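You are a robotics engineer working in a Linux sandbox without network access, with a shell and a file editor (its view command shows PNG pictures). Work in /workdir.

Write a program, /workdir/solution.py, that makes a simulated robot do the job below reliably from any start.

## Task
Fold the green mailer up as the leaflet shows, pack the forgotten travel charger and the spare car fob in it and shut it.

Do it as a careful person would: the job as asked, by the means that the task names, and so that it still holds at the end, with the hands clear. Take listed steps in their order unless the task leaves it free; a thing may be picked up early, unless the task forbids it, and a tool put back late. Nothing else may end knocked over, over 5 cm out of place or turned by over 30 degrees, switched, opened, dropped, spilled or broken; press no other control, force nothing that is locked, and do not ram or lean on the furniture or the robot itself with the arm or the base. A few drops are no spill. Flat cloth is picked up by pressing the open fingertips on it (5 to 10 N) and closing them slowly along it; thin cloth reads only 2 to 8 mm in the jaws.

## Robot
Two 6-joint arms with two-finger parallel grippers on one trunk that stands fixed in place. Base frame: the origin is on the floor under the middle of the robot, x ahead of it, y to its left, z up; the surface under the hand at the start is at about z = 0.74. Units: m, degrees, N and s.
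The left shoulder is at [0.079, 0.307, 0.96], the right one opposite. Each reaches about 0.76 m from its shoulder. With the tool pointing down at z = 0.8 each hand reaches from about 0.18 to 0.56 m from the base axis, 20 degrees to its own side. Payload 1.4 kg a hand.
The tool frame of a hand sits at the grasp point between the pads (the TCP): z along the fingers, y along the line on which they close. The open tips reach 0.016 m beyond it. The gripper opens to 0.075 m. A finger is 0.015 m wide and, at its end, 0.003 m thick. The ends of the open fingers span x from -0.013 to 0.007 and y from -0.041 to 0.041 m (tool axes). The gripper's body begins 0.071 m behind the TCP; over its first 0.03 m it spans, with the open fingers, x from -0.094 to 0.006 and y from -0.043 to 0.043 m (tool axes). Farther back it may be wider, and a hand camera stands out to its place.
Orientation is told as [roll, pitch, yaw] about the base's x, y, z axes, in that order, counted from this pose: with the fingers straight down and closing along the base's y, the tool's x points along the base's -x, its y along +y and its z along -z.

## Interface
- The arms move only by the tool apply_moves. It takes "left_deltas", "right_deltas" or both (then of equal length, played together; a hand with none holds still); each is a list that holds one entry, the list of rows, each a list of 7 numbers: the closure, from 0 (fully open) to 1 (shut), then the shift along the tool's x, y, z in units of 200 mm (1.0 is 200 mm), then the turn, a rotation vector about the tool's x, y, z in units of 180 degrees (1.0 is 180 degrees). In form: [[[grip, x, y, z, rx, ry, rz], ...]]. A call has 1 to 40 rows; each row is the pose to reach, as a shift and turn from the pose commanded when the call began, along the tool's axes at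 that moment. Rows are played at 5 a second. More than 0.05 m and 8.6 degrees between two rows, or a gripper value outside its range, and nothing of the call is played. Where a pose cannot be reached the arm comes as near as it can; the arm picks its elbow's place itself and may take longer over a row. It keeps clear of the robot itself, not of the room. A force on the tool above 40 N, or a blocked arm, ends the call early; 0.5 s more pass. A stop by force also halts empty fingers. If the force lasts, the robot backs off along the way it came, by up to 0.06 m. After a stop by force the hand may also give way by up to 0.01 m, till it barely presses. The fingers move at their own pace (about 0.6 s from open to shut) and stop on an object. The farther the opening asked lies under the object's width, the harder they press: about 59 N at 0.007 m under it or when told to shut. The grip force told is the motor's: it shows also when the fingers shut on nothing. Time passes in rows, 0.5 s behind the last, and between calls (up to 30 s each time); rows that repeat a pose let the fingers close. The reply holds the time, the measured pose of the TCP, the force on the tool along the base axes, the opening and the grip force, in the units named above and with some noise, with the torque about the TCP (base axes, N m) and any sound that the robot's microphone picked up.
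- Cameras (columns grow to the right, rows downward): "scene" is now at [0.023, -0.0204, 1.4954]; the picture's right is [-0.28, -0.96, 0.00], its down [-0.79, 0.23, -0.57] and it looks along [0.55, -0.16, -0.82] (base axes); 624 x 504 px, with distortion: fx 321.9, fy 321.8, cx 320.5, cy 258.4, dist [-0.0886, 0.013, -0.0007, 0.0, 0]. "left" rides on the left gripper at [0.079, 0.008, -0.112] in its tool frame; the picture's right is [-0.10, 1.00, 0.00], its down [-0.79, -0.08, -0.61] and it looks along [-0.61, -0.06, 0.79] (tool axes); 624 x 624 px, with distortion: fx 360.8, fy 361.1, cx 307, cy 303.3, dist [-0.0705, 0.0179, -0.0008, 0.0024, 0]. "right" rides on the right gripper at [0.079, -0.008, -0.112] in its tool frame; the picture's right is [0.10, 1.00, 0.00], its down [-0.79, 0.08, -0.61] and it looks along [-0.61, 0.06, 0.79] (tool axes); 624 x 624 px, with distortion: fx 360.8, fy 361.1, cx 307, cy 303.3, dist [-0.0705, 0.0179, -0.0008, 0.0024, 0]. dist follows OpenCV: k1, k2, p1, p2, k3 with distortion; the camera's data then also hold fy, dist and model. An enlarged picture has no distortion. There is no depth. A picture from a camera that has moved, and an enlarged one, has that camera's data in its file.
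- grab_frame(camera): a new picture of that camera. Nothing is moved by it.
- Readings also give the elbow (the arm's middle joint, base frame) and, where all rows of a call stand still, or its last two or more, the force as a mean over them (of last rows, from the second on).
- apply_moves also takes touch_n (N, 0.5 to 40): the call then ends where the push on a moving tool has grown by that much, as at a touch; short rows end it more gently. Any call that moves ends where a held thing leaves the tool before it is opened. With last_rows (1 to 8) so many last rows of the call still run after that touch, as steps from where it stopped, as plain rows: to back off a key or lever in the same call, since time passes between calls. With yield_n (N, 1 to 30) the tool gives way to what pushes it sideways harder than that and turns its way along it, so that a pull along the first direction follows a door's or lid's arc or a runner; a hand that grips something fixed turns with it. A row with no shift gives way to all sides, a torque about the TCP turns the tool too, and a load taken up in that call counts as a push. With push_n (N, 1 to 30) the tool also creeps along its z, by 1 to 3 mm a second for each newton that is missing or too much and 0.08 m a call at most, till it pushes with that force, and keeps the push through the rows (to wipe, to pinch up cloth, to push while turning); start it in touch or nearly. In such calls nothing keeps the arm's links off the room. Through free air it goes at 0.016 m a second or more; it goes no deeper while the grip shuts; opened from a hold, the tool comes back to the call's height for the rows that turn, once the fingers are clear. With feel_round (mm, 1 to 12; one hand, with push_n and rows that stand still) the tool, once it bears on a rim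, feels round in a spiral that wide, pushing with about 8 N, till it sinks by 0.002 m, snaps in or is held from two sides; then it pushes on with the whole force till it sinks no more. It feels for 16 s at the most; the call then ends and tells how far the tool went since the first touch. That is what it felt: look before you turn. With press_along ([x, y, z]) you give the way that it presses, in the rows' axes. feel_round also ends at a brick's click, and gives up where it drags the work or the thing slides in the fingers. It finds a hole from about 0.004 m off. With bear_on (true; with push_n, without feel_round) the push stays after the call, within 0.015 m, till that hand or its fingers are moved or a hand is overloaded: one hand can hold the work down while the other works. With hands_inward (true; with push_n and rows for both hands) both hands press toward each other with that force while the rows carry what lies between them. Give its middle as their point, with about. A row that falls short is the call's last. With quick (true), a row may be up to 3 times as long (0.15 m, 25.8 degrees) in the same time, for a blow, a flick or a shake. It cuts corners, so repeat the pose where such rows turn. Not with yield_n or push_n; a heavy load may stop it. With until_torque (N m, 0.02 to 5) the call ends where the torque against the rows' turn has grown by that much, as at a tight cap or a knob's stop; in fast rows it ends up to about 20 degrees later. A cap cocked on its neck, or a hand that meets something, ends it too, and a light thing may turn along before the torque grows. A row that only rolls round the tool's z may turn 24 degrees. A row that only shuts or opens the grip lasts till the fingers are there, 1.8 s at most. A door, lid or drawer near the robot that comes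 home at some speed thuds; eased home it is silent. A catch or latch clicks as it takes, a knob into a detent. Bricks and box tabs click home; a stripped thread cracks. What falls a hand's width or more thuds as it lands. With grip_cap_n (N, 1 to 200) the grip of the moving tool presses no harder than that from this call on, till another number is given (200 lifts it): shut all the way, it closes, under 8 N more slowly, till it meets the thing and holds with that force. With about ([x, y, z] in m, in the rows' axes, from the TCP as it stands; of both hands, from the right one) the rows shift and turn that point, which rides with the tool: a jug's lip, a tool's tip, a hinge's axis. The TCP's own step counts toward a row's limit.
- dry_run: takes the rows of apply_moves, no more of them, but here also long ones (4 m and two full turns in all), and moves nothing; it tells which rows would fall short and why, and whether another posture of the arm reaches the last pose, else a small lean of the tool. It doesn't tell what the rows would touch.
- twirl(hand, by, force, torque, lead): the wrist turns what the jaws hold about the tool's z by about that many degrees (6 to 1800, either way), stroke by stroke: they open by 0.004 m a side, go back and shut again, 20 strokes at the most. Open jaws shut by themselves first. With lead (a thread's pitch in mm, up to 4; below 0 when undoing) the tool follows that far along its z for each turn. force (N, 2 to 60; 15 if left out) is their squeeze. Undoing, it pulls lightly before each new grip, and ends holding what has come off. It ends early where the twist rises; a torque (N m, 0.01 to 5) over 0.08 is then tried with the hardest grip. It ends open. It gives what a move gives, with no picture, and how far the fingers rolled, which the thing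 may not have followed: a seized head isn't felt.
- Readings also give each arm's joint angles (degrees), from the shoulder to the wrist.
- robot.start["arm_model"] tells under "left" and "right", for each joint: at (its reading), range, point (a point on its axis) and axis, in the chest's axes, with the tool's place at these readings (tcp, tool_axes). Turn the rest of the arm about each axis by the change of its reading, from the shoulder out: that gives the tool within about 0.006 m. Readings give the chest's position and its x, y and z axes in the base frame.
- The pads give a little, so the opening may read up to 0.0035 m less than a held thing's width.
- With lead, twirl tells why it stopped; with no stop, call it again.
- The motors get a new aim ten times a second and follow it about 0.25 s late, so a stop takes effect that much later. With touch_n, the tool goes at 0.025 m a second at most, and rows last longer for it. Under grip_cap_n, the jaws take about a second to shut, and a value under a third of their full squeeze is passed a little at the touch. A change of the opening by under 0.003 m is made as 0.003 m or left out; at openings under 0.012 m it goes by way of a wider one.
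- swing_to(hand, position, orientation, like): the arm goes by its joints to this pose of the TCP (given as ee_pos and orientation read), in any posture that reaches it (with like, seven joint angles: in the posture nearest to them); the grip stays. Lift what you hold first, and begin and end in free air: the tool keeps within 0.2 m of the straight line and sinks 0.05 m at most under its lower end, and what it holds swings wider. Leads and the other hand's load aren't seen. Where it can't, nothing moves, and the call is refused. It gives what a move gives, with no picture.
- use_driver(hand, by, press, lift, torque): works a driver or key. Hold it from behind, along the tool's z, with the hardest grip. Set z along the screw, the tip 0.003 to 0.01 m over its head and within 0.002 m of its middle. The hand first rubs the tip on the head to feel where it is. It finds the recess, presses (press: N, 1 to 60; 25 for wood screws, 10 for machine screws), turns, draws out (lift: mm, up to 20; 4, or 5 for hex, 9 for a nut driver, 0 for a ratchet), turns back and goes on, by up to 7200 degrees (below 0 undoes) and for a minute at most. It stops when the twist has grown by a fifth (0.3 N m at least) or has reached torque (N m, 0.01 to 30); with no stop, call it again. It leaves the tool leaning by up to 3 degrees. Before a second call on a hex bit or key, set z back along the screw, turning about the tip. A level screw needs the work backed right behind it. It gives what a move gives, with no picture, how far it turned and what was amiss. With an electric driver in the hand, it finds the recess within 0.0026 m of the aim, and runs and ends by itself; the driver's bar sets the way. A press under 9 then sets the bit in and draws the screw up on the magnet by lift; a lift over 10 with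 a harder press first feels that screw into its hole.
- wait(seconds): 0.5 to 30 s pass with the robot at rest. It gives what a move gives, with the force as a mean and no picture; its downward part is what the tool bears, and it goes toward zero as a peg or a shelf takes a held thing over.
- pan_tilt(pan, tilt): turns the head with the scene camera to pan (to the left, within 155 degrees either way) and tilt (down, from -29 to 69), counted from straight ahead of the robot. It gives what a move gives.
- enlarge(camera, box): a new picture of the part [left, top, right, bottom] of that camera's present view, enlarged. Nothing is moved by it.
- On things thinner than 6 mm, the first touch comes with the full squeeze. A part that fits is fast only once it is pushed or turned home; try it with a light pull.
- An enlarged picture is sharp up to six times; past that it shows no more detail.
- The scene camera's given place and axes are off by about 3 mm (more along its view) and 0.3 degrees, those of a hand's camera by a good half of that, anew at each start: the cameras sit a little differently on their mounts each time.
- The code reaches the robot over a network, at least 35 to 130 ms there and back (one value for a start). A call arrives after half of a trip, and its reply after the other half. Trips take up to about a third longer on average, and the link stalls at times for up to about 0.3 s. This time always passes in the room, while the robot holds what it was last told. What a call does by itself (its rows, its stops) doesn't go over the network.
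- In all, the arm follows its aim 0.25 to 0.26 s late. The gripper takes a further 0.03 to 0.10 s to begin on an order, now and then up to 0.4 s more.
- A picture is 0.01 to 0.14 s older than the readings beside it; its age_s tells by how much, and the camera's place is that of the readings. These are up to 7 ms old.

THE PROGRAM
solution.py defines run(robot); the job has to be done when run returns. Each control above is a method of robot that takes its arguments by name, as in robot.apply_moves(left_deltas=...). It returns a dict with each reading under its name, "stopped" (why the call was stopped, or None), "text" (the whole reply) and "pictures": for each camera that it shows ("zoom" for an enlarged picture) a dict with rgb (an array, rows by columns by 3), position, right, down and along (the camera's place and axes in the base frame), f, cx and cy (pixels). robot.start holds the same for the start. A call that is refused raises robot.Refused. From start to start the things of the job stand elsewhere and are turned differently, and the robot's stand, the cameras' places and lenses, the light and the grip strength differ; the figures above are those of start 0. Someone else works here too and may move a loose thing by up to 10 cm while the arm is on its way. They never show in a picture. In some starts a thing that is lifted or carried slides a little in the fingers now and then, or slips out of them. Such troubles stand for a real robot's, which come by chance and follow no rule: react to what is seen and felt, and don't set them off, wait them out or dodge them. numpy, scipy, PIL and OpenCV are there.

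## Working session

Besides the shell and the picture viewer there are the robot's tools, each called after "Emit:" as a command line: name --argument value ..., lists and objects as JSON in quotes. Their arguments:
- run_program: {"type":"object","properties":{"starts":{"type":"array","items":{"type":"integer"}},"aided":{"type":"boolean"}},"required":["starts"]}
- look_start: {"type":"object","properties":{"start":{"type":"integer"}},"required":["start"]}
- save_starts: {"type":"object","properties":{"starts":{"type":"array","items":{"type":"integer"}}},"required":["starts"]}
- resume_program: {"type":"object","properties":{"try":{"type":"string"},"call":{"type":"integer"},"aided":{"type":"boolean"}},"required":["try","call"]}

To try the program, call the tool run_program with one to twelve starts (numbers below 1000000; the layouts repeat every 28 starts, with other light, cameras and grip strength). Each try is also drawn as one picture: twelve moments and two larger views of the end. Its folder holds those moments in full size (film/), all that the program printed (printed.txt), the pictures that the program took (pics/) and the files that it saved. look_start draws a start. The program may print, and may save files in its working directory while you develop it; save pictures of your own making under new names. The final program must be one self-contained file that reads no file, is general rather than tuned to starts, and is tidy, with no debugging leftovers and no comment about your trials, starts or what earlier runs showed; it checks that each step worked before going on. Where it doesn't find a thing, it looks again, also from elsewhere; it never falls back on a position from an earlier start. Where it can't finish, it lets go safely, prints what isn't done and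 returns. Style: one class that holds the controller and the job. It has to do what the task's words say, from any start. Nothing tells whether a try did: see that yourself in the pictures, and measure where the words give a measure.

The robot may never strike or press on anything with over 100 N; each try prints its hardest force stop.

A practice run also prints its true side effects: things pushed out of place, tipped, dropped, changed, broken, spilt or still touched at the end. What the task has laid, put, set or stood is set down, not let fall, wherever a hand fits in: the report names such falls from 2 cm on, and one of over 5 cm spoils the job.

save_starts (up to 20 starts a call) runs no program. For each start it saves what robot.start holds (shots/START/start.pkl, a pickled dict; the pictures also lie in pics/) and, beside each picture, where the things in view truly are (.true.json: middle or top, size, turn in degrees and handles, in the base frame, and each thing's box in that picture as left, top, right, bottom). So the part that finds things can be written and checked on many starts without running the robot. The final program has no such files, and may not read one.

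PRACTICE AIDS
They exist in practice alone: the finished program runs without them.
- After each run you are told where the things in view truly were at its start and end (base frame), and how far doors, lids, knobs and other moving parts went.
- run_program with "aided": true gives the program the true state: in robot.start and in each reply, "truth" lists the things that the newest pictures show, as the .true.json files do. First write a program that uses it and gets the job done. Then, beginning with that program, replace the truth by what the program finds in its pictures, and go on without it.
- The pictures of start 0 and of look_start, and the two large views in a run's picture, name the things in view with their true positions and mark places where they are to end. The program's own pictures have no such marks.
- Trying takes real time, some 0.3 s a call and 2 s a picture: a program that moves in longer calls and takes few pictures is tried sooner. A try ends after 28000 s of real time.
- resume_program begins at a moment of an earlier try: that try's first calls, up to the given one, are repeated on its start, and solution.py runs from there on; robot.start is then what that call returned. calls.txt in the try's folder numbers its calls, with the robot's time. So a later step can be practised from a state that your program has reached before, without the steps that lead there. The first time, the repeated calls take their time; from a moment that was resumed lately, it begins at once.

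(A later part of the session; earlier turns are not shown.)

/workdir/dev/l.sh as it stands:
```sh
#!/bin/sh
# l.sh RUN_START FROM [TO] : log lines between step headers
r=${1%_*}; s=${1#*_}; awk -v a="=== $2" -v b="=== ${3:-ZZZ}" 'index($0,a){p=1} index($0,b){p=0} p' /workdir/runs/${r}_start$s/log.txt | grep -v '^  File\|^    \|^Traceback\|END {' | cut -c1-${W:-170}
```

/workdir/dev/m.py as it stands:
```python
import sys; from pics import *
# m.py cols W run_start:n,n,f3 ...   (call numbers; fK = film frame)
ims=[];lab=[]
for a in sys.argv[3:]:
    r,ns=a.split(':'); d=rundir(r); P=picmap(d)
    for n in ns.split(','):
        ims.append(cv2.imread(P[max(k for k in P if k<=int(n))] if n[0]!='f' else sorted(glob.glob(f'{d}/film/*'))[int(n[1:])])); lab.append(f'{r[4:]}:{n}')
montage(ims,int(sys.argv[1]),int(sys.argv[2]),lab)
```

```bash
cd /workdir; f(){ sed -e 's/charger\[[^]]*\]//;s/fob\[[^]]*\]//' | grep -v "270,375"; }; for s in 118 119; do echo --- $s; grep -B7 -A1 "!! stopped" runs/055_start$s/log.txt | f | cut -c1-150 | grep -v "^--"; done; echo; grep -B2 -A2 "fall short" runs/055_start124/log.txt | cut -c1-330 | head -12; python3 dev/m.py 3 520 055_117:492,504,516
```

```text
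--- 118
[291 t326]  r[60,35,22] e[1,5,4] F[0,-2,-2] |  RBE164
[294 t334]  r[183,31,57] e[1,-3,-2] F[-1,1,0] |  RBE96
[297 t337] LOOK(0.4s) x391(+1.4) y5(+2.5) yaw-90(-0.0) F82(-1) B83(-0) LFE86(+2) LBE94(+1) RFE86(+1) RBE98(+2)
[297 t337] === roll in the right side (wall 861)
[299 t338]  l[71,67,162] e[0,1,0] F[-1,0,0] w2.2 |  tilt4 LO4
[301 t340]  r[255,0,40] e[0,1,-1] F[-3,1,2] | 
[303 t342]   !! stopped in row 6 (right hand): the force on the tool passed its limit at 40 N (the readings are from after the stop); the commanded po
[303 t342]  r[218,0,6] e[18,-1,0] F[1,-1,-1] | 
--- 119
[272 t313]  r[60,34,22] e[0,5,4] F[0,-1,0] |  x397 RBE159
[275 t322]  r[183,30,57] e[0,-2,-3] F[-1,0,-1] |  RBE92
[278 t324] LOOK(0.6s) x395(-3.1) y0(-5.5) yaw-91(-0.6) F82(-2) B84(-0) LFE90(+3) LBE99(+5) LO-4(-4) RFE88(+2) RBE94(+1) RO-3(-3)
[278 t324] === roll in the right side (wall 896)
[280 t326]  l[71,67,164] e[-1,0,2] F[4,0,0] w2.0 |  x400 y8 tilt3 LO3
[282 t328]  r[255,0,40] e[-1,-1,1] F[-2,1,1] | 
[284 t330]   !! stopped in row 6 (right hand): the force on the tool passed its limit at 40 N (the readings are from after the stop); the commanded po
[284 t330]  r[218,0,6] e[15,-2,0] F[1,-1,0] | 
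[307 t343] LOOK(0.8s) x396(-3.1) y6(-5.4) yaw-87(-0.3) F82(-1) B80(-0) T5(-1) LFE89(+3) LBE96(+2) LO-3(-3) RFE88(+3) RBE94(+2) RO-3(-3)
[309 t348]  l[58,67,164] e[1,1,1] F[-2,0,1] |  y11 yaw-87 tilt0 LO0 B80 T6
[311 t350]  l[58,67,164] e[1,1,1] F[0,1,1] w2.3 |  B84 T3
[313 t352]  l[58,67,164] e[1,1,-1] F[-1,1,5] w2.3 | 
[314 t352] LOOK(0.2s) x395(-3.5) y6(-5.4) yaw-87(-0.2) F82(-1) B84(-0) LFE89(+3) LBE96(+3) LO-4(-4) RFE88(+2) RBE94(+2) RO-3(-3)
[316 t353]  l[70,68,165] e[0,1,1] F[-1,-1,0] w2.3 |  tilt4 LO4
[318 t355]  r[255,0,40] e[0,-2,1] F[-2,0,1] | 
[320 t357]   !! stopped in row 6 (right hand): the force on the tool passed its limit at 40 N (the readings are from after the stop); the commanded po
[320 t357]  r[218,0,6] e[19,-2,-1] F[0,1,0] | 

[214 t224]  l[13,-25,32] e[7,0,2] F[-2,7,7] |  RFE-6 F138 LFE-6
[217 t235]  l[90,-25,45] e[1,0,0] F[0,0,0] |  RFE-1 F83 LFE-1
[218 t235]   !! right hand would fall short: row 1, 2, 3, 4 (row 1: the arm would meet the robot's body; short by 0.023 m and 3.0 degrees; another posture of the arm reaches the last pose)
[218 t235]  l[160,-20,80] e[-70,-5,-35] F[0,0,0] r[10,-20,42] e[3,-3,-33] F[-2,-1,16] | 
[218 t235] WITHDRAW
--
    raise RuntimeError("a pose on the way is out of reach")
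RuntimeError: a pose on the way is out of reach
[234 t244]   !! right hand would fall short: row 2, 3 (row 2: the arm would meet the robot's body; short by 0.022 m and 0.0 degrees; no clear posture reaches the last pose from here; it does with the tool turned by [
[241 t251] LOOK(0.7s) x377(-3.1) y45(+1.1) yaw-180(-0.1) F83(+1) B80(+1) T27(+12)
[241 t251] === turn the mailer to the front (wall 552)
```

View /workdir/tmp/a.png

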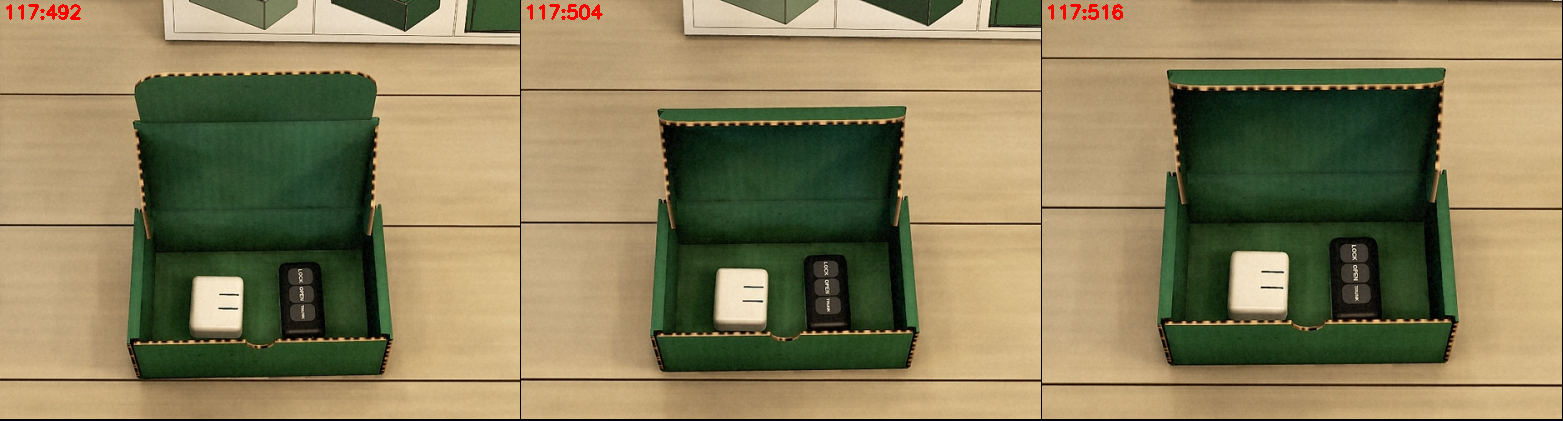

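```bash
cd /workdir; f(){ sed -e 's/charger\[[^]]*\]//;s/fob\[[^]]*\]//' | grep -v "270,375"; }; for s in 117 122; do echo --- $s;  W=170 dev/l.sh 055_$s "roll in the" "pack" | f | sed -n '/\[69,26/,/LOOK/p' | awk '/LOOK/{print;exit}1' | cut -c1-120; done
```

```text
--- 117
[323 t377]  l[69,26,23] e[-4,6,8] F[0,-1,2] |  LFE89 LO89 LI88 LBE90
[325 t378]  r[58,49,160] e[0,1,-1] F[2,0,7] w2.0 |  B90 L3 LR67
[327 t379]  l[88,26,18] e[-3,6,11] F[-2,2,5] w8.4 |  LR68 LI112
[329 t382]  l[89,-35,70] e[-1,2,6] F[-2,0,23] w10.0 |  x397 F82 LR67
[331 t385]  l[89,-35,80] e[-4,3,2] F[0,-1,0] |  LR62 LI107
[333 t386]  l[88,26,18] e[-5,9,8] F[1,-1,1] w8.4 |  LO90 LR64 LI116
[335 t390]  l[88,-32,70] e[1,-2,3] F[-4,0,26] w9.2 |  x399 yaw-92 LR69 LI111
[337 t393]  l[88,-32,80] e[-5,4,2] F[0,0,1] |  LR63 LI105
[339 t394]  l[88,26,18] e[-6,11,8] F[3,-3,0] w8.4 |  LR66 LI114
[341 t398]  l[87,-29,70] e[3,-4,0] F[-2,-1,25] w9.2 |  LR76 LI104
[343 t400]  l[87,-29,80] e[-2,1,1] F[1,-1,0] |  F83 LI102
[345 t402]  l[88,26,18] e[-6,8,6] F[2,-2,2] w8.4 |  x397
[347 t406]   !! heard: click, click
[347 t406]  l[87,-32,70] e[3,-5,-1] F[-4,0,27] w9.4 |  F88 LR88 LI92
[349 t409]  l[91,32,90] e[3,1,-2] F[0,0,0] | 
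[352 t412] LOOK(0.2s) x398(+0.6) y-6(+3.0) yaw-91(-0.4) F87(-1) B91(-1) RFE84(-1) RBE96(-0)
--- 122
[323 t379]  r[69,26,23] e[-2,5,6] F[-1,1,2] |  RBE90 RO89 RR72 RI82 RFE89
[325 t380]  l[60,50,160] e[1,1,-1] F[1,1,8] w2.0 |  B90
[327 t382]  r[88,26,18] e[-1,7,11] F[-2,-2,7] w8.4 |  RO90 RR67 RI113
[329 t385]  r[91,-34,70] e[0,2,6] F[-4,0,24] w9.2 |  x393 y6 RR70 RI110
[331 t387]  r[91,-34,80] e[-4,3,2] F[1,2,-1] |  RR65 RI102
[333 t389]  r[88,26,18] e[-2,8,7] F[0,1,0] w8.4 |  RR68 RI112
[335 t392]  r[90,-32,70] e[2,-3,2] F[-5,-1,27] w9.2 |  RR78 RI102
[337 t396]   !! heard: click, click
[337 t396]  r[90,-32,80] e[0,0,-1] F[-1,0,0] |  F88 RR80 RI99
[339 t397]  r[88,26,18] e[0,7,4] F[0,1,1] w8.4 | 
[341 t401]  r[92,-33,70] e[2,-6,-1] F[-4,-1,29] w9.5 |  RR91 RI90
[343 t404]  r[95,29,90] e[0,-1,-3] F[0,0,-2] | 
[346 t407] LOOK(0.2s) x391(-2.0) y0(-5.7) yaw-88(-0.1) F87(-1) B91(-0) LFE88(+2) LBE101(+1)
```

```bash
cd /workdir; ls; wc -l src/* job.py solution.py
```

```text
build.sh
dev
job.py
mkdev.sh
pics
runs
shots
solution.py
src
start0
tmp
   180 src/a_head.py
   330 src/b_arms.py
   317 src/c_eyes.py
   212 src/d_track.py
   410 src/e_fold.py
    75 src/f_job.py
  1524 job.py
  1614 solution.py
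  4662 total
```

```bash
cd /workdir; cat src/a_head.py src/f_job.py
```

```text
"""Fold the green mailer, pack the travel charger and the car fob in it and shut it.

Lengths are in mm, angles in degrees and forces in N. Paths are given in the mailer's frame (u to
its right, v toward the lid, z up from the table). Each is written for the right hand and is
mirrored when the left hand runs it.
"""
import re
from collections import namedtuple

import cv2
import numpy as np
from scipy.ndimage import map_coordinates
from scipy.optimize import least_squares
from scipy.spatial.transform import Rotation

HANDS = ("left", "right")
OTHER = {"left": "right", "right": "left"}
SIDE = {"left": -1, "right": 1}
U, V, UP = np.eye(3)
TABLE = 740.0
AHEAD = {"x": 0.0, "y": 0.0, "yaw": -90.0}  # the frame of a mailer that faces the robot from its foot

TIP = 16.0  # the fingertips lie this far beyond the TCP
PALM = (6, 0, -71)  # the edge of the gripper's body between the fingers' roots, on the camera's side
OPEN = 75.0
FULL_GRIP, ITEM_GRIP, LIGHT_GRIP = 200, 25, 8
HEAD_TILT = 60
JOINTS = [0, 1, 3, 4, 5, 6]  # the entries of a joint reading that belong to real joints
STIFFNESS = 1000 * np.array([75, 75, 70, 10.5, 11, 10])  # of these joints, in N mm per radian

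CARD = 3.0
HALF_WIDTH, HALF_DEPTH, WALL, RIM, LID, TUCK = 96.2, 57.5, 67.1, 6.9, 111.7, 59.7
ITEMS = {"charger": (50, 42, 20), "fob": (74, 36, 17)}

# A waypoint: `point` of the tool is to be `at` a place and to push there with `force`.
Way = namedtuple("Way", "at axes gap point force", defaults=(0.0, (0, 0, TIP), (0, 0, 0)))
Hold = namedtuple("Hold", "hand part way frame")
Step = namedtuple("Step", "what action ranges test tries", defaults=({}, None, 3))

# Poses (u, v, z and the arguments of `tool`) from which the hands' cameras look at the flat mailer.
FIRST_SIGHTS = ((140, 380, 84, -60), (140, 400, 84, 0), (160, 380, 84, -90, 0, 35), (120, 420, 104, -50, 25),
                (140, 320, 84, -100))
SECOND_SIGHTS = ((200, 390, 70, -90, 0, 55), (170, 400, 120, 0, 30), (110, 380, 110, -90, 25))


def vec(*values):
    return np.array(values, float)


def unit(vector):
    return vector / np.maximum(np.linalg.norm(vector, axis=-1, keepdims=True), 1e-9)


def wrap(angle):
    return (angle + 180) % 360 - 180


def heading(angle):
    return vec(np.cos(np.radians(angle)), np.sin(np.radians(angle)), 0)


def bearing(vector):
    return np.degrees(np.arctan2(vector[1], vector[0]))


def spin(axis, angle=1.0):
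    """The matrix that turns about `axis` by `angle` times the axis' length."""
    return cv2.Rodrigues(np.radians(angle) * np.asarray(axis, float))[0]


def turn_of(matrix):
    return np.degrees(Rotation.from_matrix(matrix).as_rotvec())


def tool(camera, lean=0.0, tilt=0.0, toward=0.0):
    """Fingers down with the camera on bearing `camera`; the hand leans toward the camera by
    `lean` and then toward the bearing `toward` by `tilt`."""
    upright = np.column_stack([heading(camera), heading(camera - 90), -UP])
    return spin(heading(toward + 90), tilt) @ spin(heading(camera + 90), lean) @ upright


def shifted(way, *offset):
    """The waypoint moved by an offset and without its push."""
    return way._replace(at=way.at + vec(*offset), force=(0, 0, 0))


def backed(way, distance):
    """The waypoint drawn back along the fingers."""
    return shifted(way, *(-distance * way.axes[:, 2]))


def turned(way, matrix, centre):
    return way._replace(at=matrix @ (way.at - vec(*centre)) + centre, axes=matrix @ way.axes)


def mirrored(way):
    world, hand = vec(-1, 1, 1), vec(1, -1, 1)
    return Way(world * way.at, world[:, None] * way.axes * hand, way.gap, hand * way.point,
               world * way.force)


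def along_chain(direction, hinge, lengths, angles, distance):
    """The point at a distance along the outer face of panels that are folded up one after the other
    from a hinge of the base, and the inward normal there."""
    point, slope = hinge * direction + CARD / 2 * UP, 0.0
    for length, angle in zip((*lengths, np.inf), angles):
        slope += np.radians(angle)
        point = point + min(distance, length) * (np.cos(slope) * direction + np.sin(slope) * UP)
        distance -= length
        if distance <= 0:
            break
    inward = np.cos(slope) * UP - np.sin(slope) * direction
    return point - CARD / 2 * inward, inward


def sprung_back(bends):
    """The angles at which creases come to rest after they have been bent this far."""
    return 0.6 * (vec(*bends) - 11)


def on_lid(way, back, lid, tuck=0.0):
    """A waypoint given for an upright back wall, lid and tuck flap, moved along with their creases."""
    for angle, height in ((tuck, WALL + LID), (lid, WALL), (back - 90, 0)):
        way = turned(way, spin(U, angle), (0, HALF_DEPTH, CARD / 2 + height))
    return way


def cut_pattern():
    """The mailer's panels: name -> (parent, point on the crease, direction away from it, outline)."""
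    def both(half):
        return half + [(-u, v) for u, v in half[::-1]]

    panels = {
        "base": (None, None, None, both([(96.2, -57.5), (96.2, 57.5)])),
        "front": ("base", -57.5 * V, -V, both([(93, -123.1), (93, -57.5)])),
        "back": ("base", 57.5 * V, V, both([(93, 57.5), (93, 124.6)])),
        "lid": ("back", 124.6 * V, V, both([(84.8, 124.6), (84.8, 236.3)])),
        "tuck": ("lid", 236.3 * V, V, both([(80, 236.3), (80, 276), (77, 286), (70, 293), (60, 296)])),
    }
    ear = [(93, 60.5), (142.5, 60.5), (145.8, 64), (145.8, 107.5), (121, 121), (93, 122.5)]
    flaps = {
        "front ear": ("front", [(u, -v) for u, v in ear[::-1]]),
        "back ear": ("back", ear),
        "wing": ("lid", [(84.8, 126.5), (95, 127.5), (105, 132), (115, 139.5), (125, 150), (134, 161),
                         (142.3, 173.5), (142.3, 208.5), (84.8, 228.5)]),
        "outer": ("base", [(96.2, -58.5), (163.3, -58.5), (163.3, 58.5), (96.2, 58.5)]),
        "rim": ("{} outer", [(163.3, -54.7), (170.2, -54.7), (170.2, 54.7), (163.3, 54.7)]),
        "inner": ("{} rim", [(170.2, -54.7), (234.5, -51.5), (234.5, 51.5), (170.2, 54.7)]),
    }
    for hand, sign in SIDE.items():
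        for name, (parent, outline) in flaps.items():
            panels[f"{hand} {name}"] = (parent.format(hand), sign * outline[0][0] * U, sign * U,
                                        [(sign * u, v) for u, v in outline[::sign]])
    return {name: (*panel[:3], np.array([(u, v, 0.0) for u, v in panel[3]]))
            for name, panel in panels.items()}


PANELS = cut_pattern()
CREASES = [name for name in PANELS if name != "base"]
CAMERA_SHIFT, CAMERA_TURN = ("dx", "dy", "dz"), ("rx", "ry", "rz")
LABEL = np.array([(-58, 145, 0), (58, 145, 0), (58, 219, 0), (-58, 219, 0)]) - CARD / 2 * UP  # outside the lid

SHOULDER = vec(307, 79, 220)
REST = Way(vec(490, 290, 200), tool(-90))
LID_CORNER = Way(vec(58, HALF_DEPTH, 164), tool(0, 45))
FRONT_WALL = Way(vec(30, -HALF_DEPTH, 43), tool(0, 35))
DOUBLE_WALL = Way(vec(93, 8, 22), tool(-90, 35))
BEHIND_BOX = Way(vec(160, 100, 120), tool(0, 45))
SIDE_VIEW = Way(vec(186, -30, 258), tool(0, 42))

# The stages in which a side is rolled in. Each entry holds the angles of its parts, then the hand's tilt
# and lean, the gap of the jaws and their push.
SIDE_PARTS = ("outer", "rim", "inner")
ROLL = ((((15, 6, 6), 60, 0, 0, 0.3), ((35, 10, 10), 60, 10, 0, 0.5), ((55, 18, 15), 50, 26, 0, 0.7)),
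        (((75, 28, 24), 35, 40, 35, 0.8), ((88, 38, 34), 20, 45, 75, 1)),
        (((90, 46, 44), 12, 46, 75, 1.1), ((90, 57, 55), 8, 47, 75, 1.3)),
        (((90, 68, 66), 4, 47, 55, 1.5), ((90, 80, 78), 0, 47, 32, 1.5)))
DOUBLED = {"front ear": 90, "back ear": 90, "outer": 90, "rim": 82, "inner": 98}


    # ------------------------------------------------------------------ the job

    def steps(self):
        """The job's steps, each as: what it is, the action (given the number of tries so far), the creases
        that it moves with the ranges to search for them, and the test of its result."""
        def at_least(name, angle):
            return lambda: self.mailer[name] > angle

        first, second = self.lid_hand, OTHER[self.lid_hand]
        yield Step("learn where the hands truly are", lambda _: self.calibrate(FIRST_SIGHTS))
        for name in ITEMS:
            yield Step(f"clear the {name} out of the way", lambda _, name=name: self.make_handy(name), tries=6)
        yield Step("turn the flat mailer sideways", lambda _: self.drag(), {}, lambda: self.near_goal(12, 4.5), 10)
        yield Step("learn where the hands are over it", lambda _: self.calibrate(SECOND_SIGHTS))
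        yield Step("kink the front wall", lambda tries: self.pry(second, 116, 23 + 2 * tries),
                   {"front": (0, 30)}, at_least("front", 6.5), 5)
        yield Step("kink the tuck flap", lambda tries: self.pry(first, 296, 25 + 2 * tries),
                   {"tuck": (0, 30)}, at_least("tuck", 6.5), 5)
        yield Step("raise the back wall", lambda _: self.raise_back_wall(), {"back": (0, 100)}, at_least("back", 66))
        yield Step("raise the front wall", lambda _: self.raise_front_wall(),
                   {"front": (0, 100)}, at_least("front", 74))
        self.goal = dict(AHEAD, x=397)
        yield Step("turn the mailer to the front", lambda _: self.turn_round(), {"back": (55, 95)},
                   lambda: self.near_goal(25, 8))
        for hand, wall in ((second, "front"), (first, "front"), (first, "back"), (second, "back")):
            ear = f"{hand} {wall} ear"
            yield Step(f"fold in the {ear}", lambda tries, hand=hand, wall=wall: self.fold_ear(hand, wall, 6 * tries),
                       {ear: (0, 130)}, at_least(ear, 82))
        self.goal = dict(AHEAD, x=388)
        for hand in (second, first):
            self.clicks = 0
            yield Step(f"roll in the {hand} side", lambda _, hand=hand: self.roll_side(hand),
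                       {f"{hand} outer": (0, 92)}, lambda hand=hand: hand in self.rolled, 4)
        for name in ITEMS:
            yield Step(f"pack the {name}", lambda _, name=name: self.pack(name), tries=5)
        for hand in HANDS:
            yield Step(f"bend the {hand} wing", lambda tries, hand=hand: self.bend_wing(hand, 5 * tries),
                       {f"{hand} wing": (0, 130)}, at_least(f"{hand} wing", 87))
        yield Step("bend the tuck flap", lambda _: self.kink_tuck("left"), {"tuck": (0, 70)}, at_least("tuck", 34))
        self.fixed.update(f"{hand} wing" for hand in HANDS)
        yield Step("shut the lid", lambda _: self.work_on_lid("left"), {"lid": (0, 94), "tuck": (30, 110)},
                   at_least("lid", 86), 12)

    def attempt(self, step):
        """Does a step till it is seen to have worked, or as often as it may be tried."""
        for tries in range(step.tries):
            try:
                step.action(tries)
                self.look(step.ranges)
                acted = True
            except RuntimeError as trouble:
                print(f"{step.what}: {trouble}")
                self.withdraw()
                self.look(step.ranges)
                acted = False
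            if step.test() if step.test else acted:
                return
        raise RuntimeError("it did not work in several tries")

    def run(self):
        doing = "find the mailer"
        try:
            self.survey()
            for step in self.steps():
                doing = step.what
                self.attempt(step)
            self.rest()
            print("The mailer is folded, packed and shut.")
        except RuntimeError as trouble:
            print(f"Not done: {doing} and all after it ({trouble}).")
            self.withdraw()


def run(robot):
    MailerJob(robot).run()
```

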